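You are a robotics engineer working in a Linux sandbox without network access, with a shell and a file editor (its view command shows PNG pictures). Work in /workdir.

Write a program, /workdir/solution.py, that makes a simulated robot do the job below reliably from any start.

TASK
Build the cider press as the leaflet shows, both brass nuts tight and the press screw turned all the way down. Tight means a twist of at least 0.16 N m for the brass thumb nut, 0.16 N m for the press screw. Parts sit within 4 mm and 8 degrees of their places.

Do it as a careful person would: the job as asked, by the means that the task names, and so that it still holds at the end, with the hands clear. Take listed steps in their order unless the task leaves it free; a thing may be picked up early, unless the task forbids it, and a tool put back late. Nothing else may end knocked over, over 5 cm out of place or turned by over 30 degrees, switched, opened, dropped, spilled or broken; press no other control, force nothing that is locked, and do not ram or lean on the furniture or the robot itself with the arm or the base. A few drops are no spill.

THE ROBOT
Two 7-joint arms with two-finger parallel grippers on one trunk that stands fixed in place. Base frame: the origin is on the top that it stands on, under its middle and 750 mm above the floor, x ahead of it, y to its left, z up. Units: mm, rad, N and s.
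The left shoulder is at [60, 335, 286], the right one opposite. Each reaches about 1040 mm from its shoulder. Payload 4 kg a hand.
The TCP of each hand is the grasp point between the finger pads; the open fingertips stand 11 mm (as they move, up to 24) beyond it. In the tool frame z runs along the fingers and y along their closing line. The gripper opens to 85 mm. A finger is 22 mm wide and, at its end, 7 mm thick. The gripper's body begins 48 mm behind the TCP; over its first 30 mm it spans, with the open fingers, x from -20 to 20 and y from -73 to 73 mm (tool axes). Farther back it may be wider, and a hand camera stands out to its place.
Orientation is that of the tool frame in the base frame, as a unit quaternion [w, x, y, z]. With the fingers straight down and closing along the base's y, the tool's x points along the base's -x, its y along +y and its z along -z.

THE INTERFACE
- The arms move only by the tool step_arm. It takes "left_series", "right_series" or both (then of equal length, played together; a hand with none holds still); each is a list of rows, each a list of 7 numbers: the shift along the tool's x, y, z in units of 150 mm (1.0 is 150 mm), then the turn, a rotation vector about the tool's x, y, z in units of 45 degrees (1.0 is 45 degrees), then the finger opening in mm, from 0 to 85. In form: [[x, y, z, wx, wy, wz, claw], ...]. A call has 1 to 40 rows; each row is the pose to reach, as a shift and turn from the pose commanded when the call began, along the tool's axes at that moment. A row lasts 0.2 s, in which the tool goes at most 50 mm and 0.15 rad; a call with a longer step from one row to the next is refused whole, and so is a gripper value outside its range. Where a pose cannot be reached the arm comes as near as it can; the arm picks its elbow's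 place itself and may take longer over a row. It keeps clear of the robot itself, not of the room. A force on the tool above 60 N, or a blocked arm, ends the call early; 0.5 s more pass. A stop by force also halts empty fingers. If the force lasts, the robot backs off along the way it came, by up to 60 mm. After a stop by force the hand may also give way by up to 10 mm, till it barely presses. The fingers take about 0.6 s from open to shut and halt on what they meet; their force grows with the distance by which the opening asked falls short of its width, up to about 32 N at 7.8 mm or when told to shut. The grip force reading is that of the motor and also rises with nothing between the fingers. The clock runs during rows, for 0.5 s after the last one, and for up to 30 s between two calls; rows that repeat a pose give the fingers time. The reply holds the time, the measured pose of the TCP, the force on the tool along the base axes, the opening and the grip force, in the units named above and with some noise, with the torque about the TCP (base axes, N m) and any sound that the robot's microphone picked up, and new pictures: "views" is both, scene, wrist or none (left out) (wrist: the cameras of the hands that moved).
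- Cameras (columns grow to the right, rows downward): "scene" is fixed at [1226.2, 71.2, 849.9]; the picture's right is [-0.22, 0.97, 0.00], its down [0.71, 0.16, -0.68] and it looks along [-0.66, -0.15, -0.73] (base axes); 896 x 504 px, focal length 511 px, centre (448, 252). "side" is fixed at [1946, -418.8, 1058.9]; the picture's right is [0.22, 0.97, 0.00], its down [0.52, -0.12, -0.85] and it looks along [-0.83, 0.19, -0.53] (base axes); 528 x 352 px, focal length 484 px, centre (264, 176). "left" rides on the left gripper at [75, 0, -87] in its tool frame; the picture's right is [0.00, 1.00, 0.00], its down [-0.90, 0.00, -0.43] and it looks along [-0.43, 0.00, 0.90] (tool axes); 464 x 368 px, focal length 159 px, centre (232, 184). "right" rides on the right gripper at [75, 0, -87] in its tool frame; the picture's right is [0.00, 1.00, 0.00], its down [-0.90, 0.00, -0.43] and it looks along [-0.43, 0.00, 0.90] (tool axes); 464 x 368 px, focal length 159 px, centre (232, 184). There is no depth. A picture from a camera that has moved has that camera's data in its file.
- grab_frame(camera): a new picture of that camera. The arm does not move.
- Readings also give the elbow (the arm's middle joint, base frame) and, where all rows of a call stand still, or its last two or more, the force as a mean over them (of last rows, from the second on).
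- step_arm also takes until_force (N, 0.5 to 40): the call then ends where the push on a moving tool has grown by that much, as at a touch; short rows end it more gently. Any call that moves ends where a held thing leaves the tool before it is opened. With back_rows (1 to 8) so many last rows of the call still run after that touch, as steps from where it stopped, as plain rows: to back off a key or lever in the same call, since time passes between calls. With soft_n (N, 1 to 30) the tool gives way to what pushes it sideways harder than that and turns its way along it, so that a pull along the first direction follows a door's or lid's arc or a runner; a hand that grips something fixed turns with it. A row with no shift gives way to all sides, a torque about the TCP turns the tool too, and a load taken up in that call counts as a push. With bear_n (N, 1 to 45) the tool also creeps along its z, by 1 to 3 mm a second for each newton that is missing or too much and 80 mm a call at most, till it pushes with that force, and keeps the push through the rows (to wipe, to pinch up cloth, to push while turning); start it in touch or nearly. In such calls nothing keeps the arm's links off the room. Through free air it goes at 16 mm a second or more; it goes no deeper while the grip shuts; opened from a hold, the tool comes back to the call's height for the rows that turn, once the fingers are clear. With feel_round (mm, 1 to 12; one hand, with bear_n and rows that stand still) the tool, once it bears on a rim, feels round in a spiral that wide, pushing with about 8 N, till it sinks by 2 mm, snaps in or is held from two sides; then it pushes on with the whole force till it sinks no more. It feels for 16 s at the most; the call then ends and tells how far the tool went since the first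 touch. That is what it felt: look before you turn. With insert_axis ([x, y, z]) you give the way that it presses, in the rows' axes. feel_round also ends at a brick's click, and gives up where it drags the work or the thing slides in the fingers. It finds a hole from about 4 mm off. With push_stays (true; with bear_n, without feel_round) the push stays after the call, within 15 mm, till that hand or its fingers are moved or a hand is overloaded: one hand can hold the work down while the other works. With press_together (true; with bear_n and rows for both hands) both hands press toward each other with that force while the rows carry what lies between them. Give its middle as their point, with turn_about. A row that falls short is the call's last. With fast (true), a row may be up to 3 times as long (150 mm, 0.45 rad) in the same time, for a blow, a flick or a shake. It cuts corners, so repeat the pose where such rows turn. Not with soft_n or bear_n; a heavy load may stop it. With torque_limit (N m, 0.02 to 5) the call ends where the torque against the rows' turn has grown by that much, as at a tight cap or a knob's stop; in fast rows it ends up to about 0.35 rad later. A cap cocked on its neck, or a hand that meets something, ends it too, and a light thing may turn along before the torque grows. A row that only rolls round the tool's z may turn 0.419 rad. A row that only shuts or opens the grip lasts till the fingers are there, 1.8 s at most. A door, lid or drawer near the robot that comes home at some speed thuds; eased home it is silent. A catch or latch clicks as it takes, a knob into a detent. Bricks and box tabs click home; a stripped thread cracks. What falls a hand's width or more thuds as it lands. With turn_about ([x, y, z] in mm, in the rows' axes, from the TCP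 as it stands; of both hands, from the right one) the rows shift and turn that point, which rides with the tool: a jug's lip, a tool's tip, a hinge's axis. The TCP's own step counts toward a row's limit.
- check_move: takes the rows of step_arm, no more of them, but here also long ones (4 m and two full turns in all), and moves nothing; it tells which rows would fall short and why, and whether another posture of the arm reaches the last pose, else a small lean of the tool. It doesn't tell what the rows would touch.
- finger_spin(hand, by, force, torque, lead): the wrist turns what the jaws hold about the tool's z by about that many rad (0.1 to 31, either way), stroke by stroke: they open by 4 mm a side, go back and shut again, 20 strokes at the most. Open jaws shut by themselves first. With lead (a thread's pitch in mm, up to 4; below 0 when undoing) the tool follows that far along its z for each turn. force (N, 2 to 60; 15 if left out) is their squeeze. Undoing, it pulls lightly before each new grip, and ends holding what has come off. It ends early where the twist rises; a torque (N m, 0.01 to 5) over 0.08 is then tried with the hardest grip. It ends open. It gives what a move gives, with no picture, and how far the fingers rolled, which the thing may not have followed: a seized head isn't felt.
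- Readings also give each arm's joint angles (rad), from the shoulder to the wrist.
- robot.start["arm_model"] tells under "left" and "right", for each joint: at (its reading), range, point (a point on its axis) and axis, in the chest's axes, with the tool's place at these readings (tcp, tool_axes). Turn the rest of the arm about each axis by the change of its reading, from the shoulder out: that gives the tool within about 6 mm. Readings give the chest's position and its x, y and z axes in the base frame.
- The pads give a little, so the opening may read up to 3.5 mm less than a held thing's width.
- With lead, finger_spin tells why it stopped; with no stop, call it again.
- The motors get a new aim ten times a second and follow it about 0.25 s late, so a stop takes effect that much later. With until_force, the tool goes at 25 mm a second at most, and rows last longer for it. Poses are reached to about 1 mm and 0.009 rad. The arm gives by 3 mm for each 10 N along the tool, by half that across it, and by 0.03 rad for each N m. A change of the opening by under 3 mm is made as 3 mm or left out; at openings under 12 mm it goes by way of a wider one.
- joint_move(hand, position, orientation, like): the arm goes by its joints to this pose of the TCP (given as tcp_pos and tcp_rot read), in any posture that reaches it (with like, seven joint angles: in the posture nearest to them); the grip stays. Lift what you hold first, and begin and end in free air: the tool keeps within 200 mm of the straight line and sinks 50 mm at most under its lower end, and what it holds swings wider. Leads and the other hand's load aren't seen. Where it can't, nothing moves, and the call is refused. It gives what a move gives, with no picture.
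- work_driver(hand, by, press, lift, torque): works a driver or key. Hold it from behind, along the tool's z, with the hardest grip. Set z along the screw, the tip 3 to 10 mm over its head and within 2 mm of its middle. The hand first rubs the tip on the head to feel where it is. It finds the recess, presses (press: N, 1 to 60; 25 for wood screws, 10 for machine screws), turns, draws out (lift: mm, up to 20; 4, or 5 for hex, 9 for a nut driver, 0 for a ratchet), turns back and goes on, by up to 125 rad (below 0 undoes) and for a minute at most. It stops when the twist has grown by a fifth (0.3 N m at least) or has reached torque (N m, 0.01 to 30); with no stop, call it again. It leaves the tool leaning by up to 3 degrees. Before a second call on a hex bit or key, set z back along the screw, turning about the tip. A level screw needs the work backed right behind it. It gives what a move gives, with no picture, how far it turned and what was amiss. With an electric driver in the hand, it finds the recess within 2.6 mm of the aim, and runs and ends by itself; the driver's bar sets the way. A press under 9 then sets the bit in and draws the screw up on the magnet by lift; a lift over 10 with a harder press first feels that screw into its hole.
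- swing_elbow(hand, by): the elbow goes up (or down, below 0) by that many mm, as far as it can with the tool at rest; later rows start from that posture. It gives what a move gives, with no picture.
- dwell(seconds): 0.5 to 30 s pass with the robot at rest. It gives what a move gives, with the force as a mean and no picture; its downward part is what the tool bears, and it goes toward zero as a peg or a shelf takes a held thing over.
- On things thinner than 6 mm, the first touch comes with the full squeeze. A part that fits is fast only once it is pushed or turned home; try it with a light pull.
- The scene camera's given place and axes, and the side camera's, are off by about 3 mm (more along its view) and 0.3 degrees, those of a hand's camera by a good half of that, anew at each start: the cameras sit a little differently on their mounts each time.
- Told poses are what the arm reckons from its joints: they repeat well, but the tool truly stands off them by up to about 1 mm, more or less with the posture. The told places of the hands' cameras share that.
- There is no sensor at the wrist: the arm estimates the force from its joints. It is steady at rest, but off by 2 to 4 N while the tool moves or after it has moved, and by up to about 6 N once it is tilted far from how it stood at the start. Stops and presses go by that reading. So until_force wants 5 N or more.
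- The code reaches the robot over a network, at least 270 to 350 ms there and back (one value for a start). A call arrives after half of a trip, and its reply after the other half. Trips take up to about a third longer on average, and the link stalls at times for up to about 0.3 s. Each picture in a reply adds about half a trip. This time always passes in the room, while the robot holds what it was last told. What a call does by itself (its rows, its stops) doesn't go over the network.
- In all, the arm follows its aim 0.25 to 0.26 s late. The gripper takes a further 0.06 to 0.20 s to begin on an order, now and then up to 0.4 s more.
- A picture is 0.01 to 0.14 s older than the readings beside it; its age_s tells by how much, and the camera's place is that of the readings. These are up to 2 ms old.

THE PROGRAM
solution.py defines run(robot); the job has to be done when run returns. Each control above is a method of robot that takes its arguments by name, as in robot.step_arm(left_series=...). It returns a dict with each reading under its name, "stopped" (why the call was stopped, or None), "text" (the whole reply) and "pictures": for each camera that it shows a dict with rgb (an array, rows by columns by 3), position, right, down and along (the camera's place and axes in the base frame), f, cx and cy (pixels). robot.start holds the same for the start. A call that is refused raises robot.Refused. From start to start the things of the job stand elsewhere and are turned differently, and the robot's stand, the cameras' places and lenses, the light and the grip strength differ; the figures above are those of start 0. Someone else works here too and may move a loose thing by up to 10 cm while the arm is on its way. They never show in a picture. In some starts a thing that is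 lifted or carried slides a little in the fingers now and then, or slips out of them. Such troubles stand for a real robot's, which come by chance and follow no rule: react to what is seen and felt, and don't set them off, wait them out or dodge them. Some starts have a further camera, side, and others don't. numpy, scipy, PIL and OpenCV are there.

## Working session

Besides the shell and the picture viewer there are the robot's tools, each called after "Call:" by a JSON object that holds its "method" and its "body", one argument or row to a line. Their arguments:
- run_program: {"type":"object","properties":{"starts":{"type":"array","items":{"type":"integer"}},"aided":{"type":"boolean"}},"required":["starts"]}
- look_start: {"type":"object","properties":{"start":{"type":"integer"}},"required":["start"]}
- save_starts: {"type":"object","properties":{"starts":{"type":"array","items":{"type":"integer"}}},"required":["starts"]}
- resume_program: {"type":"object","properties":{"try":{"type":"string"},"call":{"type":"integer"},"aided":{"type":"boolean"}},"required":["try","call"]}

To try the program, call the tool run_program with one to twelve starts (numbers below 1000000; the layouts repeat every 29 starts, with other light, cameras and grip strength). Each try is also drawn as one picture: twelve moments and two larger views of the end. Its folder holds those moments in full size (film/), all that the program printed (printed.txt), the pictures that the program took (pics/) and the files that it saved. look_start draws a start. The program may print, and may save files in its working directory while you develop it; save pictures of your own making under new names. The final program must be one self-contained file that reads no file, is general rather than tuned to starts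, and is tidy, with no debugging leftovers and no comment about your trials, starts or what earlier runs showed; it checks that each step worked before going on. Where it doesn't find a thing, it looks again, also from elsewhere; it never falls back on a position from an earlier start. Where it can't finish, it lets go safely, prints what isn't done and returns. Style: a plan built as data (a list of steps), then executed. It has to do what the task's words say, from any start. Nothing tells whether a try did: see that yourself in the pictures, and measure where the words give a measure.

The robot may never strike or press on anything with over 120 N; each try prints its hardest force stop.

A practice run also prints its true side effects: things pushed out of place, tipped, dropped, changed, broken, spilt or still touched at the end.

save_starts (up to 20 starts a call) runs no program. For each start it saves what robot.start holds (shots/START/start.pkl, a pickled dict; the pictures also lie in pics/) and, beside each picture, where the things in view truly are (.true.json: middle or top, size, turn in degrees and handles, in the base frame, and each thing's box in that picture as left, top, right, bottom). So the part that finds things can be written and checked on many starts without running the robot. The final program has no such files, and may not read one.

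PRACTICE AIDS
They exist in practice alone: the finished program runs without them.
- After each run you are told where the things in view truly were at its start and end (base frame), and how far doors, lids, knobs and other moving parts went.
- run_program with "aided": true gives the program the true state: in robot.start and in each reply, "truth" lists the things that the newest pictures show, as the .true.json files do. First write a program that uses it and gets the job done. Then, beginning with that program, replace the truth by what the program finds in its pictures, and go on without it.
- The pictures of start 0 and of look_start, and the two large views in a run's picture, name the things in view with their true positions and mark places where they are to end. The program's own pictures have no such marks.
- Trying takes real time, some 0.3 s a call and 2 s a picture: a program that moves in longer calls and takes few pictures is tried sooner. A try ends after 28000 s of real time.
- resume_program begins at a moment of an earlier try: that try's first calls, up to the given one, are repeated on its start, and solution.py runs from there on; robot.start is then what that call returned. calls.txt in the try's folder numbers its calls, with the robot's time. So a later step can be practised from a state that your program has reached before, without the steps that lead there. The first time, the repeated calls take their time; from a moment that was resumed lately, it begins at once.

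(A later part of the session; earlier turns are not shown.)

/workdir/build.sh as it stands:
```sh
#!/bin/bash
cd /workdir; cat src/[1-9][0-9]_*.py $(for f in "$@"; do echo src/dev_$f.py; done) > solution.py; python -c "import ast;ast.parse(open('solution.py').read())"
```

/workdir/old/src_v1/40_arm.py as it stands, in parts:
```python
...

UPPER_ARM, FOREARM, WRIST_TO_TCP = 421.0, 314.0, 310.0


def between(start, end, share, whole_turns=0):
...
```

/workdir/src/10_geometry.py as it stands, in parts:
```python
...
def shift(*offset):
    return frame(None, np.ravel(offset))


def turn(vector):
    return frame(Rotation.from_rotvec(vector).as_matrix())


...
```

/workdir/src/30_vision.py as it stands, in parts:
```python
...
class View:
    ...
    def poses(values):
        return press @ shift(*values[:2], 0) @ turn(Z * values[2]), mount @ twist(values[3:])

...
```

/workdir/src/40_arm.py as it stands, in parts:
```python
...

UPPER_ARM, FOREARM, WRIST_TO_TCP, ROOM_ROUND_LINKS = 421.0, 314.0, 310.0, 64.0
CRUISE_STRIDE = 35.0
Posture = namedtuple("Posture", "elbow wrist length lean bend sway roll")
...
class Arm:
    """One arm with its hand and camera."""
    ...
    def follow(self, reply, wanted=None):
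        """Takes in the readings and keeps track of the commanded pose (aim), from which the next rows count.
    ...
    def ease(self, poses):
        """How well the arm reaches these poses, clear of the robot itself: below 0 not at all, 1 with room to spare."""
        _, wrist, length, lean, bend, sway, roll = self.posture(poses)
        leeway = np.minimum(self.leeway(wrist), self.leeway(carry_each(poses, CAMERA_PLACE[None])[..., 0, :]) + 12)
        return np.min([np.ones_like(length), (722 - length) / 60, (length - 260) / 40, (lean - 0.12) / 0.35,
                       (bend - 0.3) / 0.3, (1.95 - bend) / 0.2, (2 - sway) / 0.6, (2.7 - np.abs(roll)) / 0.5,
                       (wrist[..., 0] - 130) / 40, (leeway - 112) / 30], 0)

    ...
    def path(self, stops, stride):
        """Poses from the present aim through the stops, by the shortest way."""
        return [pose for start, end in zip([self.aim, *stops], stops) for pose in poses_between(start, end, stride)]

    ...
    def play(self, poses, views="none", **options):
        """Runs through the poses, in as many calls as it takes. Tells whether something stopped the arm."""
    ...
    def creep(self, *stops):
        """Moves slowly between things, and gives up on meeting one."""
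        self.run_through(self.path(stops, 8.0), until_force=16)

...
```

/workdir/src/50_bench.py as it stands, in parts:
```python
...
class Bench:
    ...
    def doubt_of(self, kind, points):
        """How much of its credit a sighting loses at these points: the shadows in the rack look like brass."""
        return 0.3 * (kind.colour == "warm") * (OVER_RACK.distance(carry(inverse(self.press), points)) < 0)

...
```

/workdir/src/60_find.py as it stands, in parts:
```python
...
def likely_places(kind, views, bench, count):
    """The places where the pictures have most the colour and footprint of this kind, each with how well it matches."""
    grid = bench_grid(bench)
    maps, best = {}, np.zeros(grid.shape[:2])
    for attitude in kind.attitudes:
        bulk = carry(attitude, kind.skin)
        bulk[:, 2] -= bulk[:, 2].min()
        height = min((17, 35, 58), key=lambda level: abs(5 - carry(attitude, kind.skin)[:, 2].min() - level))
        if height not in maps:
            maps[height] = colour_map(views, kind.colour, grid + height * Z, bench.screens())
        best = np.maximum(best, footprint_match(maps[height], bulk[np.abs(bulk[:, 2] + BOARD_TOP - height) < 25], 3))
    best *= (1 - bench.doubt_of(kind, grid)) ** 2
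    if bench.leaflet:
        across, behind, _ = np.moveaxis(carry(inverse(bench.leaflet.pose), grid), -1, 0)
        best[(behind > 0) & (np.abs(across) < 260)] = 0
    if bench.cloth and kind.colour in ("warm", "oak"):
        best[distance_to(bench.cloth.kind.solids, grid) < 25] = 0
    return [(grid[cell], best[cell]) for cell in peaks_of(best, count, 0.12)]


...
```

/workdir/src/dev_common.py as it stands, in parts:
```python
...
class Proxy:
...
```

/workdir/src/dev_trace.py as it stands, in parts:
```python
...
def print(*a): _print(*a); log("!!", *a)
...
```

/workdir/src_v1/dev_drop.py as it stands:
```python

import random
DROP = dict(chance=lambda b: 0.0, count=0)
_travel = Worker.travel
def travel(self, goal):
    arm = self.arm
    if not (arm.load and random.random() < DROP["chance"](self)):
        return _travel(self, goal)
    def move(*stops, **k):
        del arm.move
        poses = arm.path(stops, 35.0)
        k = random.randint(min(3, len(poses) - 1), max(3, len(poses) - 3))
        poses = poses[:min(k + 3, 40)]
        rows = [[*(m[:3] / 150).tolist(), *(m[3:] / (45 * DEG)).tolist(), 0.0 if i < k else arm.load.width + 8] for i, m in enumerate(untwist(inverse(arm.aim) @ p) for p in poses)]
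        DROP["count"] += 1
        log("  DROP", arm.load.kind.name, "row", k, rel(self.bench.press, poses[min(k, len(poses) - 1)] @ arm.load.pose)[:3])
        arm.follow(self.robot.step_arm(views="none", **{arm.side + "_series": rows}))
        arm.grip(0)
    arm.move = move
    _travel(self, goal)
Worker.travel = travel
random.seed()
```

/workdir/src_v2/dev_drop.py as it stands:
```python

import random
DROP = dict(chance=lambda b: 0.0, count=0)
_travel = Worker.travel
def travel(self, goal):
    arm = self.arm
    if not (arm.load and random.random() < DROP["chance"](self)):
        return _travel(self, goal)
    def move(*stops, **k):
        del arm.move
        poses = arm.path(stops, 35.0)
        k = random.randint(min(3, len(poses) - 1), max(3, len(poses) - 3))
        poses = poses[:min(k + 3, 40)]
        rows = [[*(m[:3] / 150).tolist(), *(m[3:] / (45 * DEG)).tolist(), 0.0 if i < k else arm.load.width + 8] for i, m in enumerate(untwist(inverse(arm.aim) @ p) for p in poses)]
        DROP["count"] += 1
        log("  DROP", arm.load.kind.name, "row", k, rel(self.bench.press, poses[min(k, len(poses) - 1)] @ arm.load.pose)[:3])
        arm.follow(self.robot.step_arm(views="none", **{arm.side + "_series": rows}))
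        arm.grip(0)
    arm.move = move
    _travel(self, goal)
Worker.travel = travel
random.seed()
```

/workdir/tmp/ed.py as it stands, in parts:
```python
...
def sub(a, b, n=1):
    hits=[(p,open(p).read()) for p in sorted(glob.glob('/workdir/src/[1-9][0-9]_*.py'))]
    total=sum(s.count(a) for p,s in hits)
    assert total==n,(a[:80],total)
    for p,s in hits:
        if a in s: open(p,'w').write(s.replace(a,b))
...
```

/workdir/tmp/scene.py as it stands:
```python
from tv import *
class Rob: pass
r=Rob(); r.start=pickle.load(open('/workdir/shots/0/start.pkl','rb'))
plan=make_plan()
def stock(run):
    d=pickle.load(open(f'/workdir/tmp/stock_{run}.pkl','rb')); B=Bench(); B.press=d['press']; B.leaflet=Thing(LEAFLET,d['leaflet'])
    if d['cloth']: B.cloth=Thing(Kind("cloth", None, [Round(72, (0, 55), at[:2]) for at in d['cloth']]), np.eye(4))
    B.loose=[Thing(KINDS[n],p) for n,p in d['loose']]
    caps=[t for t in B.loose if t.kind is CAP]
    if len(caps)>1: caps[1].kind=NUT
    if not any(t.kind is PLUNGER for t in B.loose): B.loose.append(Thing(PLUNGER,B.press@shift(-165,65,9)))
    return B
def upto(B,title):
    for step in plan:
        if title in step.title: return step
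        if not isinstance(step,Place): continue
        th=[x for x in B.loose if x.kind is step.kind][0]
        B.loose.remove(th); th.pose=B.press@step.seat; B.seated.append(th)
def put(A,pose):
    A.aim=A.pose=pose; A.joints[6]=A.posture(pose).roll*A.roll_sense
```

```bash
cd /workdir && for d in runs/02[0-8]_*; do n=$(grep -c "^  width" $d/log.txt 2>/dev/null); s=$(grep -E "^!!.*(slipped|turned in)" $d/log.txt 2>/dev/null | sed -E 's/.*the ([a-z]+) (slipped|turned).*/\1-\2/' | tr '\n' ' '); echo "$d picks=$n $s"; done; for d in runs/022_start0 runs/022_start3 runs/022_start8 runs/027_start75; do echo "--- $d"; awk '/== put the screw/{f=1} f' $d/log.txt | grep -B6 -E "^!!.*(slipped|turned)" | cut -c1-220; done
```

```text
runs/020_start0 picks=4 
runs/020_start2 picks=8 
runs/020_start4 picks=11 
runs/020_start7 picks=11 
runs/021_start0 picks=23 
runs/021_start1 picks=24 
runs/021_start2 picks=23 
runs/021_start4 picks=12 stave-slipped stave-slipped 
runs/021_start7 picks=21 
runs/022_start0 picks=18 stave-slipped stave-slipped stave-slipped stave-slipped stave-slipped stave-slipped hoop-slipped plunger-slipped cap-slipped beam-slipped nut-slipped screw-slipped 
runs/022_start2 picks=18 stave-slipped stave-slipped stave-slipped stave-slipped stave-slipped stave-slipped hoop-slipped plunger-slipped cap-slipped beam-slipped nut-slipped nut-slipped 
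runs/022_start3 picks=18 stave-slipped stave-slipped stave-slipped stave-slipped stave-slipped stave-slipped hoop-slipped cap-slipped beam-slipped nut-slipped nut-slipped screw-slipped 
runs/022_start5 picks=18 stave-slipped stave-slipped stave-slipped stave-slipped stave-slipped stave-slipped hoop-slipped plunger-slipped cap-slipped beam-slipped nut-slipped nut-slipped 
runs/022_start8 picks=19 stave-slipped stave-slipped stave-slipped stave-slipped stave-slipped stave-slipped stave-slipped hoop-slipped plunger-slipped cap-slipped beam-slipped nut-slipped nut-slipped screw-slipped 
runs/023_start58 picks=23 
runs/023_start62 picks=24 nut-slipped 
runs/023_start64 picks=29 nut-slipped nut-slipped 
runs/023_start65 picks=24 
runs/023_start67 picks=24 
runs/023_start68 picks=24 
runs/024_start10 picks=0 
runs/024_start17 picks=0 
runs/024_start24 picks=0 
runs/024_start9 picks=0 
runs/025_start0 picks=9 stave-slipped stave-slipped stave-slipped 
runs/025_start1 picks=7 stave-slipped stave-slipped stave-slipped 
runs/025_start2 picks=11 stave-slipped stave-slipped stave-slipped 
runs/025_start3 picks=6 stave-slipped stave-slipped stave-slipped 
runs/025_start5 picks=15 stave-slipped stave-slipped stave-slipped 
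runs/025_start8 picks=9 stave-slipped stave-slipped stave-slipped 
runs/026_start1 picks=15 stave-slipped stave-slipped stave-slipped 
runs/026_start10 picks=13 stave-slipped stave-slipped stave-slipped 
runs/026_start3 picks=10 stave-slipped stave-slipped stave-slipped 
runs/026_start5 picks=11 stave-slipped stave-slipped stave-slipped 
runs/026_start8 picks=7 stave-slipped stave-slipped stave-slipped 
runs/026_start9 picks=14 stave-slipped stave-slipped stave-slipped 
runs/027_start11 picks=24 
runs/027_start12 picks=27 beam-slipped beam-slipped 
runs/027_start13 picks=22 
runs/027_start19 picks=24 
runs/027_start23 picks=24 nut-slipped 
runs/027_start75 picks=27 stave-slipped screw-slipped 
runs/028_start14 picks=24 nut-slipped 
runs/028_start15 picks=25 
runs/028_start16 picks=22 
runs/028_start18 picks=22 screw-slipped 
runs/028_start20 picks=27 stave-slipped nut-slipped 
runs/028_start26 picks=24 
--- runs/022_start0
== put the screw into the beam  #325 893s
  locate examine 2 screw(-182.8,-32.3,36.0 t68 a84 y140.8) 0.43 col 0.37 1.5s
  plan left w54 tip [ 4.72 -2.73 51.85] lean 8/60 ease 1.00/1.00 -> screw(0.0,0.0,199.0 t0 a0 y-135.0) 1.1s
  take_hold screw sup 0.57 d [ 1.   -0.16  0.13] [ 0.08  0.01 -0.58] 1
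  width 54.7
  DROP screw row 18 [-14.23 -14.35 198.16]
!! the screw slipped out of the fingers
--- runs/022_start3
  plan right w54 tip [ 5.01 -2.89 48.11] lean 51/40 ease 1.00/1.00 -> screw(0.0,0.0,199.0 t0 a0 y-60.0) 0.1s
    off [0.38 2.53 0.71] [-4.87 -0.4   0.04] [-0.1   1.07 -0.22  1.32 -0.29  1.51 -0.52]
  take_hold screw sup 0.43 d [-2.31 -0.24  2.83] [ 0.57 -0.    0.47] 1
  width 54.8
  DROP screw row 4 [-193.86  -60.12  253.42]
   #327 step_arm t=891.6 heard: thud
!! the screw slipped out of the fingers
--- runs/022_start8
  plan right w54 tip [ 5.97 -3.45 49.21] lean 26/50 ease 0.86/0.97 -> screw(0.0,0.0,199.0 t0 a0 y120.0) 0.1s
  take_hold screw sup 0.59 d [ 1.97  0.28 -0.97] [-0.11  0.   -0.22] 1
  width 54.8
  DROP screw row 3 [-100.73 -123.61  128.12]
   #333 step_arm t=923.1 heard: thud
   #334 step_arm t=924.8 heard: thud, thud
!! the screw slipped out of the fingers
--- runs/027_start75
  see_load screw sup 0.45 d [ 0.29 -0.09  0.  ] [ 0.    0.05 -0.  ] 1
  feel touch [315.81  36.27  33.46] left 6.4 F [-0.4, -0.8, 0.2]
  locate examine 2 screw(269.4,9.0,34.1 t89 a-150 y-61.5) 0.49 2.2s
  plan left w54 tip [ 6.49 -3.75 48.64] lean 42/47 ease 1.00/1.00 -> screw(0.0,0.0,198.0 t0 a0 y-135.0) 0.2s
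  take_hold screw sup 0.36 d [-0.56  1.04  0.4 ] [2.28 0.25 2.56] 1
  width 55.6
!! put the screw into the beam: the screw slipped out of the fingers
```

```bash
cd /workdir && sed -n 400,420p runs/028_start18/calls.txt | cut -c1-200; head -3 runs/028_start18/calls.txt; df -h /workdir | tail -1; free -m; nproc
```

```text
400 1364.5 s finger_spin
401 1367.1 s step_arm
402 1368.1 s step_arm
403 1372.1 s step_arm
404 1373.5 s step_arm
405 1374.5 s step_arm
406 1377.9 s step_arm
407 1380.0 s step_arm
408 1381.0 s step_arm
409 1387.8 s step_arm
410 1390.7 s step_arm
411 1392.7 s step_arm
412 1393.8 s step_arm
413 1396.8 s step_arm
414 1398.5 s step_arm
415 1401.1 s step_arm
416 1404.2 s step_arm
417 1407.0 s step_arm
418 1410.0 s step_arm
419 1411.0 s step_arm
420 1413.2 s step_arm
1 4.1 s step_arm
2 6.5 s step_arm
3 10.0 s step_arm
/dev/vda        252G  2.3G   79G   3% /
               total        used        free      shared  buff/cache   available
Mem:            3984         296        3767          13          89        3687
Swap:              0           0           0
2
```

View /workdir/runs/028_start18/film.png

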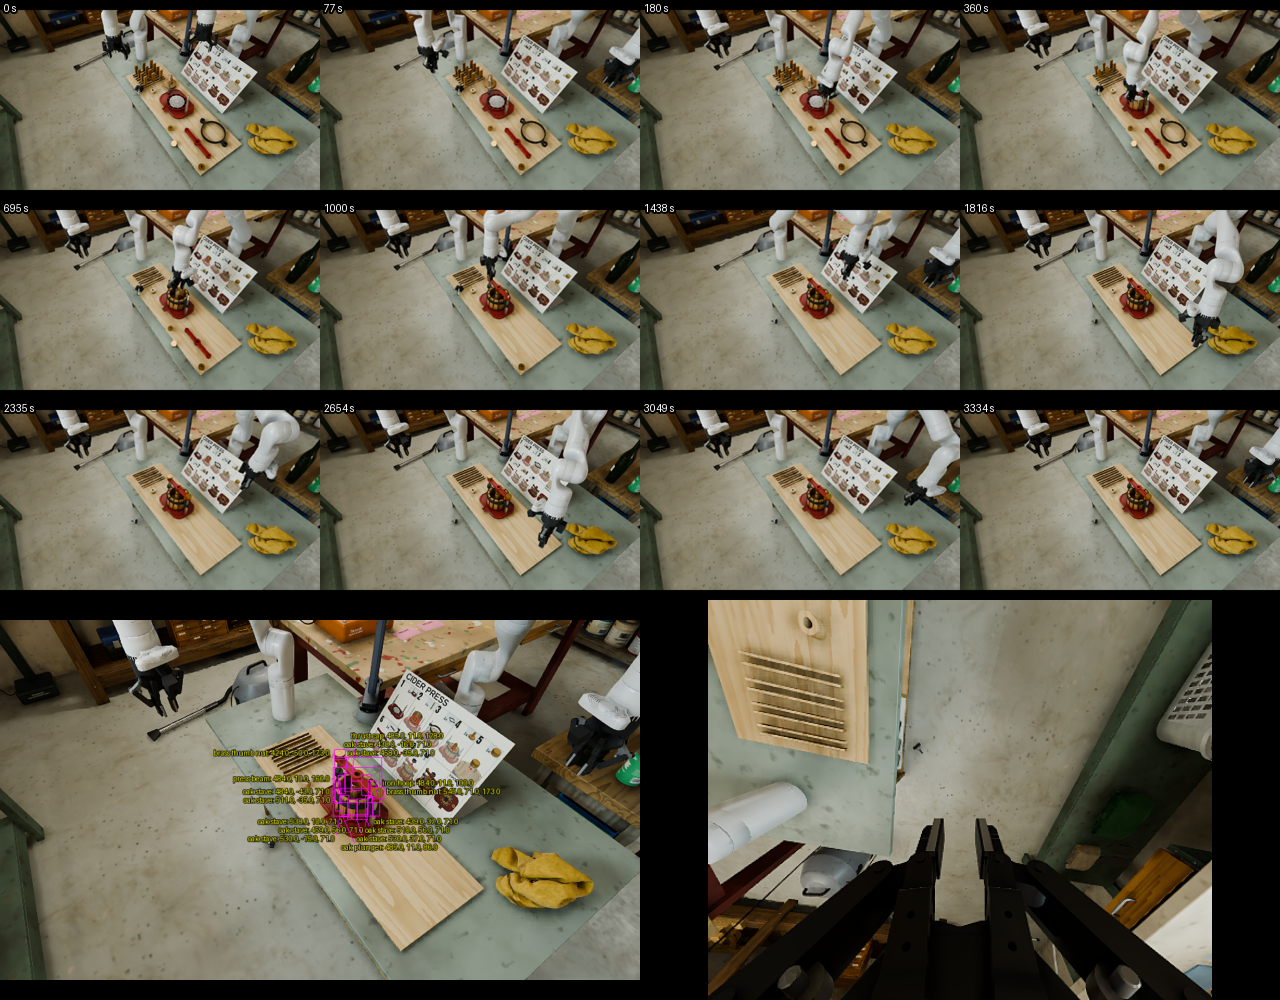

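```bash
cd /workdir && for d in runs/023_start62 runs/023_start64 runs/027_start12 runs/027_start23 runs/027_start75 runs/028_start14 runs/028_start20; do echo "--- $d"; grep -B5 -E "^!!.*(slipped|turned)" $d/log.txt | grep -vE "^    off|locate|take_hold" | cut -c1-200; done; cat src/dev_drop.py
```

```text
--- runs/023_start62
  plan none 0.1s 24
  plan left w28 tip [-4.04 -2.33  7.26] lean 20/20 ease 1.00/1.00 -> nut(210.0,-60.0,19.0 t0 a0 y150.0) 0.1s
  width 28.0
   #252 step_arm t=756.4 stopped in row 5 (left hand): the held thing left the tool; the commanded pose is now the measured one
!! put nut 1 on its post: the nut slipped out of the fingers
--- runs/023_start64
  plan left w28 tip [ 0.  -0.   3.5] lean 0/0 ease 1.00/1.00 -> nut(-86.0,0.0,182.5 t0 a0 y-90.0) 0.1s
  width 29.3
   #273 step_arm t=805.8 heard: thud | stopped in row 7 (left hand): the held thing left the tool; the commanded pose is now the measured one
!! put nut 1 on its post: the nut slipped out of the fingers
--
  plan none 0.0s 96
  plan left w28 tip [ 5.63 -3.25  4.47] lean 60/30 ease 0.52/1.00 -> nut(210.0,-35.0,23.7 t90 a-154 y-63.6) 0.4s
  width 28.1
   #317 step_arm t=935.6 stopped in row 4 (left hand): the held thing left the tool; the commanded pose is now the measured one
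!! put nut 1 on its post: the nut slipped out of the fingers
--- runs/027_start12
  plan left w34 tip [0.  0.  2.5] lean 0/0 ease 0.86/1.00 -> beam(0.0,0.0,160.0 t0 a0 y-180.0) 0.2s
  width 33.9
   #388 step_arm t=1015.0 stopped in row 4 (left hand): the held thing left the tool; the commanded pose is now the measured one
!! put the beam on the posts: the beam slipped out of the fingers
--
  plan left w34 tip [0.  0.  2.5] lean 0/0 ease 0.94/1.00 -> beam(0.0,0.0,160.0 t0 a0 y-180.0) 0.1s
  width 33.9
   #445 step_arm t=1160.2 heard: thud | stopped in row 10 (left hand): the held thing left the tool; the commanded pose is now the measured one
!! put the beam on the posts: the beam slipped out of the fingers
--- runs/027_start23
  plan left w28 tip [ 0.  -0.   3.5] lean 0/0 ease 0.98/1.00 -> nut(-86.0,0.0,182.5 t0 a0 y-0.0) 0.1s
  width 27.6
   #344 step_arm t=874.5 heard: thud | stopped in row 6 (left hand): the held thing left the tool; the commanded pose is now the measured one
!! put nut 1 on: the nut slipped out of the fingers
--- runs/027_start75
  see_seated stave sup 0.41 d [ 1.02  0.07 -0.  ] [0.22 0.08 0.81] 1
== set stave 9  #166 719s
  plan left w10 tip [-0.   -1.17 60.71] lean 10/10 ease 1.00/1.00 -> stave(-51.2,13.7,71.0 t0 a0 y-15.0) 0.3s
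  width 10.0
   #172 step_arm t=450.0 heard: thud | stopped in row 10 (left hand): the held thing left the tool; the commanded pose is now the measured one
!! set stave 9: the stave slipped out of the fingers
--
  feel touch [315.81  36.27  33.46] left 6.4 F [-0.4, -0.8, 0.2]
  plan left w54 tip [ 6.49 -3.75 48.64] lean 42/47 ease 1.00/1.00 -> screw(0.0,0.0,198.0 t0 a0 y-135.0) 0.2s
  width 55.6
!! put the screw into the beam: the screw slipped out of the fingers
--- runs/028_start14
  plan none 0.1s 24
  plan left w28 tip [ 6.28 -1.68 13.03] lean 22/60 ease 0.96/0.75 -> nut(210.0,-10.0,19.0 t0 a0 y-135.0) 1.3s
  width 29.6
   #345 step_arm t=908.6 stopped in row 4 (left hand): the held thing left the tool; the commanded pose is now the measured one
!! put nut 1 on: the nut slipped out of the fingers
--- runs/028_start20
  see_seated stave sup 0.55 d [-1.89 -0.58 -0.  ] [ 0.07 -0.21  0.59] 1
== set stave 2  #96 501s
  plan left w10 tip [-0.   -1.33 60.71] lean 10/10 ease 1.00/1.00 -> stave(51.2,-13.7,71.0 t0 a0 y-15.0) 0.8s
  width 10.0
   #103 step_arm t=269.7 heard: thud | stopped in row 5 (left hand): the held thing left the tool; the commanded pose is now the measured one
!! set stave 2: the stave slipped out of the fingers
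--
  plan left w28 tip [ 0.  -0.   3.5] lean 0/0 ease 0.98/1.00 -> nut(86.0,0.0,182.5 t0 a0 y-0.0) 0.1s
  width 28.1
   #513 step_arm t=1467.1 stopped in row 4 (left hand): the held thing left the tool; the commanded pose is now the measured one
!! put nut 2 on: the nut slipped out of the fingers

import random
DROP = dict(chance=lambda b, kind: 0.0, count=0, row=None, rows=(1, 26))
_pick_up, _play = Builder.pick_up, Arm.play
def pick_up(self, thing, transfer):
    DROP["row"] = random.randint(*DROP["rows"]) if random.random() < DROP["chance"](self, thing.kind) else None
    _pick_up(self, thing, transfer)
def play(arm, poses, views="none", **options):
    k = DROP["row"]
    if k is None or not arm.load or options.get("until_force") == 7 or len(poses) < 2: return _play(arm, poses, views, **options)
    if k >= len(poses):
        DROP["row"] -= len(poses); return _play(arm, poses, views, **options)
    DROP["row"] = None; DROP["count"] += 1
    poses = poses[:k + 3]
    rows = [[*(m[:3] / 150).tolist(), *(m[3:] / (45 * DEG)).tolist(), 0.0 if i < k else arm.load.width + 8] for i, m in enumerate(untwist(inverse(arm.aim) @ p) for p in poses)]
    log("  DROP", arm.load.kind.name, "row", k, rel(CUR["b"].bench.press, poses[min(k, len(poses) - 1)] @ arm.load.pose)[:3])
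    arm.follow(arm.robot.step_arm(views="none", **{arm.side + "_series": rows}))
    arm.grip(0)
Builder.pick_up, Arm.play = pick_up, play
random.seed()
```

```bash
cd /workdir && cat > src/dev_hold.py <<'EOF'

from PIL import Image
def run(robot):
    robot = Proxy(robot)
    arm = Arm(robot, "left"); arm.opening = 0.0
    pics = []
    def show(tag, pic=True):
        if pic:
            arm.play([arm.aim], views="wrist"); pics.append(arm.reply["pictures"]["left"]["rgb"][150:330, 132:332])
        print(tag, "t", arm.reply["time_s"], "w", arm.width, "g", arm.reply["left_grasp_force"], arm.pose[:3, 3].round(0), arm.reply["stopped"])
    show("start")
    arm.follow(robot.dwell(seconds=20), arm.aim); show("dwell")
    arm.creep(shift(0, 0, 45) @ arm.aim); show("lift")
    for k in range(3):
        a = arm.aim
        arm.play(arm.path([shift(0, 0, 70) @ a, a], 35.0)); show("updown")
    a = shift(0, 0, 70) @ arm.aim
    for k in range(2):
        arm.play(arm.path([a, a @ turn(Z * 1.4), a @ turn(-Z * 1.4), a], 35.0)); show("roll")
    Image.fromarray(np.vstack([np.hstack(pics[:4]), np.hstack(pics[4:8])])).resize((1400, 630)).save("hold.png")
EOF
./build.sh common hold; sed -n 408,416p runs/028_start18/calls.txt
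```

```text
408 1381.0 s step_arm
409 1387.8 s step_arm
410 1390.7 s step_arm
411 1392.7 s step_arm
412 1393.8 s step_arm
413 1396.8 s step_arm
414 1398.5 s step_arm
415 1401.1 s step_arm
416 1404.2 s step_arm
```

Call:
{"method": "resume_program", "body": {
  "try": "028_start18",
  "call": 412
}}

```text
start 18: the program ran to its end; ended at 1453 s after 17 calls; force stops 0; side effects: none; picture: runs/029_start18/film.png
truly, at the start (base frame, mm): oak stave middle [283.0, -304.0, 53.0], turned 45.0 degrees; oak stave middle [313.0, -274.0, 53.0], turned 45.0 degrees; oak stave middle [342.0, -245.0, 53.0], turned 45.0 degrees; oak stave middle [372.0, -215.0, 53.0], turned 45.0 degrees; oak stave middle [241.0, -262.0, 53.0], turned 45.0 degrees; oak stave middle [270.0, -232.0, 53.0], turned 45.0 degrees; oak stave middle [300.0, -202.0, 53.0], turned 45.0 degrees; oak stave middle [330.0, -172.0, 53.0], turned 45.0 degrees; oak stave middle [198.0, -219.0, 53.0], turned 45.0 degrees; oak stave middle [228.0, -189.0, 53.0], turned 45.0 degrees; oak stave middle [257.0, -160.0, 53.0], turned 45.0 degrees; oak stave middle [287.0, -130.0, 53.0], turned 45.0 degrees; iron hoop middle [635.0, 235.0, 17.0], turned 45.0 degrees; oak plunger middle [322.0, -60.0, 53.0], turned 45.0 degrees; thrust cap middle [746.0, 38.0, 13.0], turned 180.0 degrees; press beam middle [716.0, 154.0, 18.0], turned 45.0 degrees
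truly, at the end (base frame, mm): oak stave middle [458.0, -35.0, 71.0], turned 60.0 degrees; oak stave middle [439.0, 37.0, 71.0], turned -30.0 degrees; oak stave middle [538.0, 10.0, 71.0], turned 180.0 degrees; oak stave middle [510.0, 56.0, 71.0], turned 60.0 degrees; oak stave middle [431.0, 11.0, 71.0], turned 0.0 degrees; oak stave middle [511.0, -35.0, 71.0], turned 120.0 degrees; oak stave middle [459.0, 56.0, 71.0], turned -60.0 degrees; oak stave middle [530.0, 37.0, 71.0], turned 30.0 degrees; oak stave middle [484.0, -43.0, 71.0], turned 90.0 degrees; oak stave middle [438.0, -16.0, 71.0], turned 30.0 degrees; oak stave middle [530.0, -15.0, 71.0], turned 150.0 degrees; oak stave middle [485.0, 64.0, 71.0], turned 90.0 degrees; iron hoop middle [484.0, 11.0, 100.0], turned 45.0 degrees; oak plunger middle [485.0, 11.0, 86.0], turned -90.0 degrees; thrust cap middle [485.0, 11.0, 128.0], turned 117.0 degrees; press beam middle [484.0, 10.0, 160.0], turned -135.0 degrees
start t 1395.5 w 0.0 g 20.0 [ 388. -252.   74.] None
dwell t 1417.6 w 0.0 g 20.3 [ 388. -252.   74.] None
lift t 1421.4 w 0.0 g 20.4 [ 388. -253.  119.] None
updown t 1424.3 w 0.0 g 20.0 [ 388. -253.  119.] None
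updown t 1427.1 w 0.0 g 20.5 [ 388. -253.  120.] None
updown t 1430.0 w 0.0 g 20.1 [ 388. -252.  119.] None
roll t 1441.4 w 0.0 g 20.1 [ 388. -252.  189.] None
roll t 1452.5 w 0.0 g 20.0 [ 388. -253.  189.] None
```

Call:
{"method": "resume_program", "body": {
  "try": "028_start18",
  "call": 414
}}

```text
start 18: the program ran to its end; ended at 1457 s after 17 calls; force stops 0; side effects: cp screw is still touched; picture: runs/030_start18/film.png
truly, at the start (base frame, mm): oak stave middle [283.0, -304.0, 53.0], turned 45.0 degrees; oak stave middle [313.0, -274.0, 53.0], turned 45.0 degrees; oak stave middle [342.0, -245.0, 53.0], turned 45.0 degrees; oak stave middle [372.0, -215.0, 53.0], turned 45.0 degrees; oak stave middle [241.0, -262.0, 53.0], turned 45.0 degrees; oak stave middle [270.0, -232.0, 53.0], turned 45.0 degrees; oak stave middle [300.0, -202.0, 53.0], turned 45.0 degrees; oak stave middle [330.0, -172.0, 53.0], turned 45.0 degrees; oak stave middle [198.0, -219.0, 53.0], turned 45.0 degrees; oak stave middle [228.0, -189.0, 53.0], turned 45.0 degrees; oak stave middle [257.0, -160.0, 53.0], turned 45.0 degrees; oak stave middle [287.0, -130.0, 53.0], turned 45.0 degrees; iron hoop middle [635.0, 235.0, 17.0], turned 45.0 degrees; oak plunger middle [322.0, -60.0, 53.0], turned 45.0 degrees; thrust cap middle [746.0, 38.0, 13.0], turned 180.0 degrees; press beam middle [716.0, 154.0, 18.0], turned 45.0 degrees
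truly, at the end (base frame, mm): oak stave middle [458.0, -35.0, 71.0], turned 60.0 degrees; oak stave middle [439.0, 37.0, 71.0], turned -30.0 degrees; oak stave middle [538.0, 10.0, 71.0], turned 180.0 degrees; oak stave middle [510.0, 56.0, 71.0], turned 60.0 degrees; oak stave middle [431.0, 11.0, 71.0], turned 0.0 degrees; oak stave middle [511.0, -35.0, 71.0], turned 120.0 degrees; oak stave middle [459.0, 56.0, 71.0], turned -60.0 degrees; oak stave middle [530.0, 37.0, 71.0], turned 30.0 degrees; oak stave middle [484.0, -43.0, 71.0], turned 90.0 degrees; oak stave middle [438.0, -16.0, 71.0], turned 30.0 degrees; oak stave middle [530.0, -15.0, 71.0], turned 150.0 degrees; oak stave middle [485.0, 64.0, 71.0], turned 90.0 degrees; iron hoop middle [484.0, 11.0, 100.0], turned 45.0 degrees; oak plunger middle [485.0, 11.0, 86.0], turned -90.0 degrees; thrust cap middle [485.0, 11.0, 128.0], turned 117.0 degrees; press beam middle [484.0, 10.0, 160.0], turned -135.0 degrees
start t 1399.5 w 54.8 g 27.0 [ 418. -247.   41.] None
dwell t 1421.5 w 54.8 g 27.0 [ 418. -247.   41.] None
lift t 1425.3 w 54.8 g 26.9 [ 417. -247.   86.] None
updown t 1428.1 w 54.8 g 26.7 [ 417. -247.   86.] None
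updown t 1430.9 w 54.8 g 26.4 [ 418. -247.   86.] None
updown t 1434.1 w 54.8 g 26.8 [ 417. -247.   86.] None
roll t 1445.6 w 54.8 g 27.2 [ 418. -247.  156.] None
roll t 1456.7 w 54.8 g 26.4 [ 417. -247.  156.] None
```

View /workdir/runs/030_start18/hold.png

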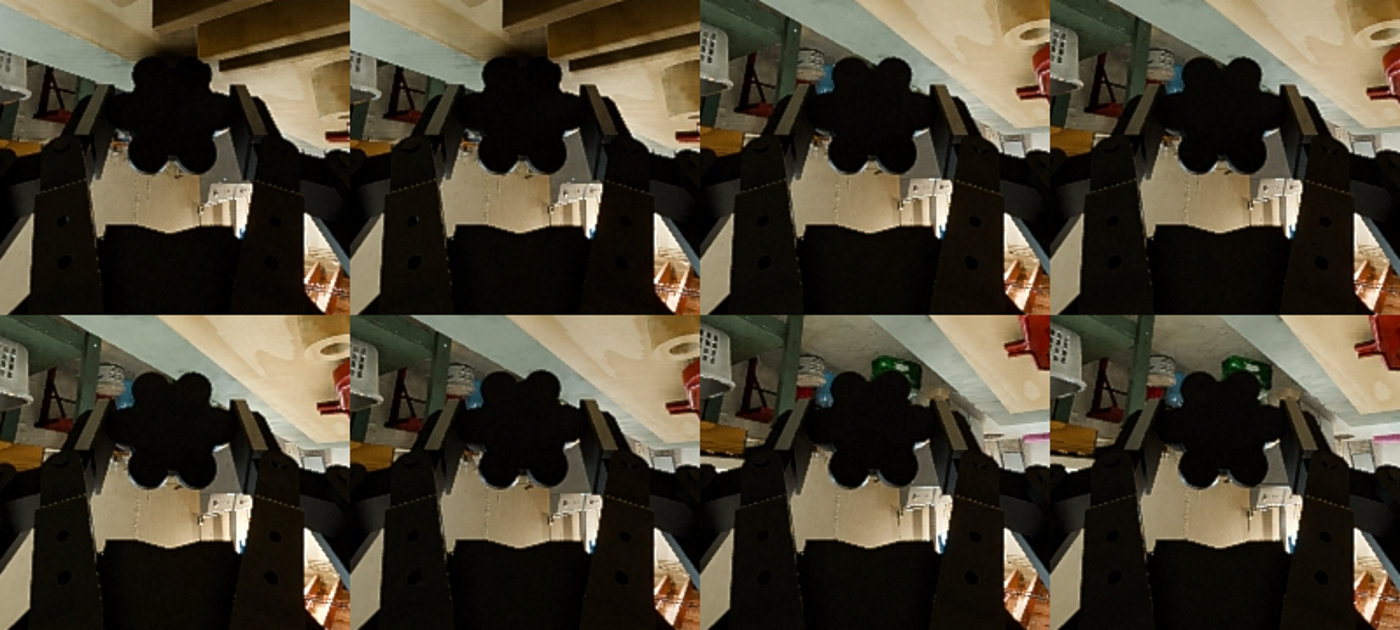

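```bash
cd /workdir; cat src/30_vision.py
```

```text
# ---------------------------------------------------------------- seeing

def ramp(values, low, high):
    return np.clip((values - low) / (high - low), 0, 1)


def in_sight(points, eye, screens):
    """Which of the points none of these things hides from the eye."""
    free = np.ones(len(points), bool)
    for screen in screens:
        into = inverse(screen.pose)
        local, local_eye = carry(into, points), carry(into, eye)
        behind = free & screen.kind.bounds.hides(local, local_eye, 0.5)
        if behind.any():
            free[behind] = ~hidden_by(screen.kind.solids, local[behind], local_eye, 0.5)
    return free


class View:
    """A picture with its camera. Press is the pose of the press, as far as it is known,
    and hand the pose and opening of the gripper that the camera rides on."""

    def __init__(self, picture, press=None, hand=None, mount=np.eye(4)):
        axes = np.array([picture[name] for name in ("right", "down", "along")]).T
        self.told = frame(Rotation.from_matrix(axes).as_matrix(), picture["position"])
        self.pose = self.told @ mount
        self.focal, self.middle = picture["f"], np.array([picture["cx"], picture["cy"]]) - 0.5
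        self.rgb = np.asarray(picture["rgb"], np.uint8)
        self.press, self.hand = press, hand
        self.layers = {}

    @property
    def eye(self):
        return self.pose[:3, 3]

    def project(self, points, pose=None):
        local = carry(inverse(self.pose if pose is None else pose), points)
        return self.middle + self.focal * local[..., :2] / np.maximum(local[..., 2:], 1)

    def mm_per_pixel(self, point):
        return max((point - self.eye) @ self.pose[:3, 2], 20) / self.focal

    def coarser(self, point, mm_per_pixel):
        """The same view with pixels at least this large at the point."""
        shrink = min(1.0, self.mm_per_pixel(point) / mm_per_pixel)
        small = copy.copy(self)
        small.rgb = cv2.resize(self.rgb, None, fx=shrink, fy=shrink, interpolation=cv2.INTER_AREA)
        small.focal, small.middle, small.layers = self.focal * shrink, (self.middle + 0.5) * shrink - 0.5, {}
        return small

    def sees(self, points, screens=()):
        """Which points are in the picture, and hidden neither by the hand nor by one of these things."""
        pixels = self.project(points)
        seen = np.all((pixels > 2) & (pixels < np.array(self.rgb.shape[1::-1]) - 3), -1)
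        if self.hand:
            into = inverse(self.hand[0])
            seen[seen] = ~hidden_by(finger_solids(self.hand[1]), carry(into, points[seen]), carry(into, self.eye), 1.0)
        seen[seen] = in_sight(points[seen], self.eye, screens)
        return seen

    def layer(self, name):
        if name not in self.layers:
            self.layers[name] = np.asarray(LAYERS[name](self), np.float32)
        return self.layers[name]

    def sample(self, name, pixels):
        flat = np.asarray(pixels, np.float32).reshape(-1, 2)
        image = self.layer(name)
        grid = np.resize(flat, (len(flat) // 1024 + 1, 1024, 2))
        values = cv2.remap(image, grid, None, cv2.INTER_LINEAR)
        return values.reshape((-1,) + image.shape[2:])[:len(flat)].reshape(pixels.shape[:-1] + image.shape[2:])


def smooth_layer(view):
    return cv2.GaussianBlur(view.rgb.astype(np.float32), (0, 0), 0.6)


def red_layer(view):
    r, g, b = cv2.split(view.layer("smooth"))
    return ramp((r - g - 1.5 * np.maximum(g - b, 0)) / (r + 30), 0.05, 0.25)


def dark_layer(view):
    r, g, b = cv2.split(view.layer("smooth"))
    return ramp(np.maximum(r, g), 115, 50) * ramp((r - b) / (r + 40), 0.35, 0.2)


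def warm_layer(view):
    r, g, b = cv2.split(view.layer("smooth"))
    return ramp((r - b) / (r + 15), 0.3, 0.65) * (1 - view.layer("red"))


def oak_layer(view):
    """Oak is redder for its brightness than the pine board in the same picture."""
    board = carry(view.press, BARE_BOARD)
    pine = view.sample("smooth", view.project(board[view.sees(board)]))
    if len(pine) < 20:
        return view.layer("warm")
    pine = np.median(pine[pine[:, 1] >= np.median(pine[:, 1])], 0)
    r, g, b = cv2.split(view.layer("smooth") / (pine + 1))
    return ramp(3.5 * r - 4.4 * g + b, 0.18, 0.3) * ramp(b / (r + 0.05), 1.2, 1.0) * (1 - view.layer("red"))


def pale_layer(view):
    return np.log(np.maximum(view.layer("smooth")[..., 2], 50) / 50)


def grain_layer(view):
    """The direction of edges as a doubled angle, of unit length where they are clear."""
    across, down = (cv2.Scharr(view.layer("smooth"), -1, *order, scale=1 / 32) for order in ((1, 0), (0, 1)))
    xx, yy, xy = (across ** 2).sum(-1), (down ** 2).sum(-1), (across * down).sum(-1)
    floor = 5 + 0.03 * view.layer("smooth").max(-1)
    return np.dstack([xx - yy, 2 * xy]) / (xx + yy + floor ** 2)[..., None]


LAYERS = {"smooth": smooth_layer, "red": red_layer, "dark": dark_layer, "warm": warm_layer, "oak": oak_layer,
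          "pale": pale_layer, "grain": grain_layer}


def find_sieve_holes(view, press, reach):
    """Which of the sieve's holes are seen, and at which pixels; they may be off by reach (mm)."""
    scale = view.mm_per_pixel(carry(press, SIEVE_TOP * Z))
    size = max(0.9, 1.2 / scale)
    spots = ndimage.gaussian_laplace(np.log(view.rgb.mean(-1) + 20), size) * size ** 2
    view.layers["spots"] = np.clip(spots, -0.05, 0.05).astype(np.float32)
    ticks = np.arange(-reach, reach + 0.1, 0.75)
    offsets = np.stack(np.meshgrid(ticks, ticks, [0.0]), -1).reshape(-1, 1, 3)
    trials = np.concatenate([carry(press, carry(turn(Z * yaw), SIEVE_HOLES) + offsets)
                             for yaw in np.arange(-reach, reach + 0.1, 1.5) * 0.7 * DEG])
    holes = trials[view.sample("spots", view.project(trials)).sum(1).argmax()]
    seen, found = [], []
    for index in np.flatnonzero(view.sees(holes)):
        column, row = np.round(view.project(holes[index])).astype(int)
        down, across = np.unravel_index(spots[row - 1:row + 2, column - 1:column + 2].argmax(), (3, 3))
        around = spots[row + down - 2:row + down + 1, column + across - 2:column + across + 1]
        if around.shape == (3, 3) and around[1, 1] >= max(around.max(), 0.012):
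            seen.append(index)
            found.append([column + across - 1 + peak_offset(*around[1]), row + down - 1 + peak_offset(*around[:, 1])])
    return np.array(seen, int), np.reshape(found, (-1, 2))


def peak_offset(before, at, after):
    return np.clip((after - before) / 2 / np.maximum(2 * at - before - after, 1e-9), -1, 1)


def fit_sieve(views, press, mount, reach, mount_play=1e-3):
    """The press's pose and the camera's error on its mount, from the sieve's holes; None if too few fit."""
    sightings = [(view, *find_sieve_holes(view, press, reach)) for view in views]
    sightings = [sighting for sighting in sightings if len(sighting[1]) >= 10]
    if len(sightings) < 0.7 * len(views):
        return None

    def poses(values):
        return press @ shift(*values[:2], 0) @ turn(Z * values[2]), mount @ twist(values[3:])

    def misses(values):
        new_press, new_mount = poses(values)
        pixels = [view.project(carry(new_press, SIEVE_HOLES[seen]), view.told @ new_mount) - found
                  for view, seen, found in sightings]
        return np.r_[np.concatenate(pixels).ravel(), values[3:] / mount_play / np.repeat([4.0, 0.008], 3)]

    fit = optimize.least_squares(misses, np.zeros(9), loss="soft_l1", f_scale=0.25, x_scale="jac")
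    return poses(fit.x) if np.percentile(np.abs(fit.fun), 75) < 0.45 else None


Outline = namedtuple("Outline", "points normals inward")


def contour(kind, eye, step):
    """The edges of a part that the eye sees, all in the part's frame: points, directions, and the side
    on which the part lies (1 to the right as the eye sees it, -1 to the left, 0 on both)."""
    edges = [map(np.concatenate, zip(*solid.edges(eye, step))) for solid in kind.solids]
    points, ways = map(np.concatenate, zip(*edges))
    sight = unit(eye - points)
    keep = np.sum([solid.distance(points) < 0.05 for solid in kind.solids], 0) == 1
    keep &= np.abs((sight * ways).sum(1)) < 0.97
    keep[keep] = ~hidden_by(kind.solids, points[keep], eye, -0.2)
    points, ways, right = points[keep], ways[keep], unit(np.cross(ways, sight)[keep])
    beside = np.r_[points + 1.2 * right, points - 1.2 * right]
    covered = hidden_by(kind.solids, eye + 3 * (beside - eye), eye, 0).reshape(2, -1).astype(int)
    return points, ways, covered[0] - covered[1]


def edge_pixels(view, poses, points, ways):
    """Where the points of edges show in the picture, and the normals to the right of the edges there."""
    pixels, ahead = (view.project(carry_each(poses, along)) for along in (points, points + 0.1 * ways))
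    return pixels, unit(ahead - pixels)[..., ::-1] * (-1, 1)


def outline(kind, pose, view, screens=()):
    """The edges that the view should show."""
    step = max(2.0, 2.2 * view.mm_per_pixel(carry(pose, kind.bounds.middle)))
    points, ways, inward = contour(kind, carry(inverse(pose), view.eye), step)
    seen = view.sees(carry(pose, points), screens)
    return Outline(points[seen], edge_pixels(view, pose, points[seen], ways[seen])[1], inward[seen])


def edge_clarity(view, pixels, normals, inward, colour):
    """How clearly edges with these normals show at these pixels."""
    doubled = np.stack([normals[..., 0] ** 2 - normals[..., 1] ** 2, 2 * normals[..., 0] * normals[..., 1]], -1)
    along = np.maximum((view.sample("grain", pixels) * doubled).sum(-1), 0)
    inside, outside = (view.sample(colour, pixels + side * inward[..., None] * normals) for side in (1.5, -1.5))
    return along * np.where(inward, ramp(inside - outside, -0.6, 0.3), 0.5)


@functools.cache
def sketches(kind):
    """Directions all round a part, and its contour from each: equally many points of one end, of the other end
    and of its sides."""
    heights = spaced(-1, 1, 0.01)
    sights = circle(1, 2.39996 * np.arange(len(heights))) * np.sqrt(1 - heights ** 2)[:, None] + np.outer(heights, Z)
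    axis, contours = kind.bounds.half.argmax(), []
    for sight in sights:
        points, ways, inward = contour(kind, kind.core + 220 * sight, 2.0)
        end = np.sign(points - kind.core)[:, axis] * (np.abs(ways[:, axis]) < 0.7)
        groups = [np.flatnonzero((end == which) | (which not in end)) for which in (-1, 1, 0)]
        chosen = np.concatenate([group[spaced(0, len(group), len(group) / 30).astype(int)] for group in groups])
        contours.append((points[chosen], ways[chosen], inward[chosen]))
    return sights, *map(np.array, zip(*contours))


def likeness(kind, poses, views, stride=1):
    """For each of the poses, how clearly the views show both ends and the sides of the part, in its colour."""
    sights, points, ways, inward = sketches(kind)
    shares = np.full((len(poses), 3), 0.03)
    for view, first in itertools.product(views, range(0, len(poses), 2000)):
        some = poses[first:first + 2000]
        toward = np.einsum("ni,nij->nj", view.eye - carry_each(some, kind.core[None])[:, 0], some[:, :3, :3])
        sketch = (toward @ sights.T).argmax(1), slice(stride // 2, None, stride)
        pixels, normals = edge_pixels(view, some, points[sketch], ways[sketch])
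        colour = view.sample(kind.colour, pixels + 1.5 * inward[sketch][..., None] * normals)
        clarity = edge_clarity(view, pixels, normals, inward[sketch], kind.colour) * (0.2 + 0.8 * colour)
        shares[first:first + 2000] += clarity.reshape(len(some), 3, -1).mean(-1) / len(views)
    return np.cbrt(shares.prod(1))


def match_edges(view, pixels, edges, colour, reach):
    """How far along each normal the best edge lies, and how clear it is."""
    steps = np.arange(-reach - 0.5, reach + 0.6, 0.5)
    track = pixels[:, None] + steps[:, None] * edges.normals[:, None]
    ahead, behind = (view.sample("smooth", track + side * edges.normals[:, None]) for side in (0.7, -0.7))
    strength = np.linalg.norm(ahead - behind, axis=-1)
    clear = edge_clarity(view, track, edges.normals[:, None], edges.inward[:, None], colour)
    peak = (strength[:, 1:-1] >= strength[:, :-2]) & (strength[:, 1:-1] >= strength[:, 2:])
    merit = peak * (clear * np.sqrt(strength) * np.exp(-0.8 * (steps / reach) ** 2))[:, 1:-1]
    rows, best = np.arange(len(pixels)), merit.argmax(1) + 1
    offsets = steps[best] + 0.5 * peak_offset(*(strength[rows, best + k] for k in (-1, 0, 1)))
    return offsets, clear[rows, best] * (merit.max(1) > 0)


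Fit = namedtuple("Fit", "kind pose support")
REACHES = (4, 3, 2, 1.5, 1.5)


def best_of(fits):
    return max(fits, key=lambda fit: fit.support)


def refine(kind, pose, views, play, screens=(), pivot=None, reaches=REACHES):
    """Moves the part's model until its edges lie on those of the pictures. Play is how far it may be off
    along and about the axes of the pivot. Support is the share of its edges that are then borne out."""
    pivot = spot(carry(pose, kind.core), heading(pose[:3, 0])) if pivot is None else pivot
    hung, moved, support = inverse(pivot) @ pose, np.zeros(6), 0.0
    firmness = np.diag(np.r_[1 / np.square(play), 1 / 0.3 ** 2])
    for reach in reaches:
        slopes, offsets, clears = [], [], []
        for view in views:
            edges = outline(kind, pose, view, screens)
            if len(edges.points) < 6:
                continue
            points = carry(pose, edges.points)
            pixels = view.project(points)
            offset, clear = match_edges(view, pixels, edges, kind.colour, reach)
            pull = np.stack([((view.project(points + 0.01 * axis) - pixels) * edges.normals).sum(1) / 0.01
                             for axis in pivot[:3, :3].T], 1)
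            slopes.append(np.c_[pull, np.cross(carry(inverse(pivot), points) - moved[:3], pull), edges.inward])
            offsets.append(offset)
            clears.append(clear)
        if not slopes:
            return Fit(kind, pose, 0.0)
        slopes, offsets, clears = map(np.concatenate, (slopes, offsets, clears))
        step = np.zeros(7)
        for tolerance in np.geomspace(reach, 0.25 * reach, 5):
            weights = clears / (1 + ((offsets - slopes @ step) / tolerance) ** 2) ** 2
            step = np.linalg.solve(slopes.T * weights @ slopes + firmness,
                                   slopes.T * weights @ offsets - firmness @ np.r_[moved, 0])
        moved = moved + step[:6]
        pose = pivot @ twist(moved) @ hung
        support = ramp(clears, 0.05, 0.4) @ np.exp(-((offsets - slopes @ step) / 0.7) ** 2) / (len(clears) + 15)
    return Fit(kind, pose, support / kind.contrast)
```

```bash
cd /workdir && cat tmp/ed.py | head -30; python - <<'EOF'
import sys; sys.path.insert(0,'tmp')
from ed import *
sub("UPPER_ARM, FOREARM, WRIST_TO_TCP, ROOM_ROUND_LINKS = 421.0, 314.0, 310.0, 64.0\n",
    "UPPER_ARM, FOREARM, WRIST_TO_TCP = 421.0, 314.0, 310.0\nROOM_ROUND_LINKS, ROOM_ROUND_TRUNK = 64.0, 140.0\n")
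sub("""                       (wrist[..., 0] - 130) / 40, (leeway - 112) / 30], 0)""",
    """                       (wrist[..., 0] - 130) / 40, (leeway - 112) / 30,
                       (np.linalg.norm(poses[..., :2, 3], axis=-1) - ROOM_ROUND_TRUNK) / 40], 0)""")
sub("""    best *= (1 - bench.doubt_of(kind, grid)) ** 2
""", """    best *= (1 - bench.doubt_of(kind, grid)) ** 2 * (np.linalg.norm(grid, axis=-1) > ROOM_ROUND_TRUNK)
""")
EOF
./build.sh common trace; awk 'length>120' src/[1-9]*.py; cd tmp && OMP_NUM_THREADS=1 timeout 300 python -u dry.py all 0 2 2>&1 | tail -20
```

```text
import glob
def sub(a, b, n=1):
    hits=[(p,open(p).read()) for p in sorted(glob.glob('/workdir/src/[1-9][0-9]_*.py'))]
    total=sum(s.count(a) for p,s in hits)
    assert total==n,(a[:80],total)
    for p,s in hits:
        if a in s: open(p,'w').write(s.replace(a,b))
def swap(start, end, new):
    """replace from the start marker up to (not including) the end marker (None: end of file)"""
    hits=[(p,open(p).read()) for p in sorted(glob.glob('/workdir/src/[1-9][0-9]_*.py'))]
    hits=[(p,s) for p,s in hits if start in s]
    assert len(hits)==1 and hits[0][1].count(start)==1,(start,len(hits))
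    p,s=hits[0]; i=s.index(start); j=len(s) if end is None else s.index(end,i+1)
    open(p,'w').write(s[:i]+new+s[j:])
016_start10
   hoop(265,52,17 t0 a-160) l w6 z6.0 0/0 e1.00/1.00 6s
   plunger(-165,65,21 t0 a-40) l w30 z57.0 0/0 e1.00/1.00 3s
   cap(292,-134,17 t0 a55) l w32 z6.3 20/20 e1.00/1.00 5s
   beam(265,-61,18 t0 a-111) l w34 z2.5 0/0 e0.66/1.00 5s
   nut(428,-131,10 t0 a-40) l w28 z11.5 47/47 e1.00/1.00 > nut(210,-50,19 t0 a0) l w28 z3.5 0/0 e1.00/1.00 10s
   nut(117,-163,15 t58 a-95) r w28 z13.0 15/60 e1.00/1.00 > nut(210,-50,19 t0 a0) l w28 z3.5 0/0 e1.00/1.00 7s
   screw(-59,-148,33 t92 a118) l w49 z47.7 58/40 e0.84/1.00 7s
017_start29
   hoop(266,52,17 t0 a140) l w6 z6.0 0/0 e1.00/1.00 7s
   plunger(-165,64,21 t0 a-28) l w30 z57.0 0/0 e1.00/1.00 3s
   cap(282,-153,17 t0 a46) l w32 z6.3 20/20 e1.00/1.00 4s
   beam(266,-60,18 t0 a-129) l w34 z2.5 0/0 e0.66/1.00 4s
   nut(412,-51,12 t28 a-7) l w28 z13.0 32/60 e0.90/0.78 > nut(270,-10,19 t0 a0) l w28 z3.5 0/0 e1.00/1.00 7s
   nut(357,-159,15 t34 a-93) l w28 z13.0 28/60 e0.91/0.78 > nut(270,-10,19 t0 a0) l w28 z3.5 0/0 e1.00/1.00 6s
   screw(-181,-22,34 t91 a83) r w54 z50.1 31/60 e1.00/0.88 7s
travel cpu 134.50180196762085
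```

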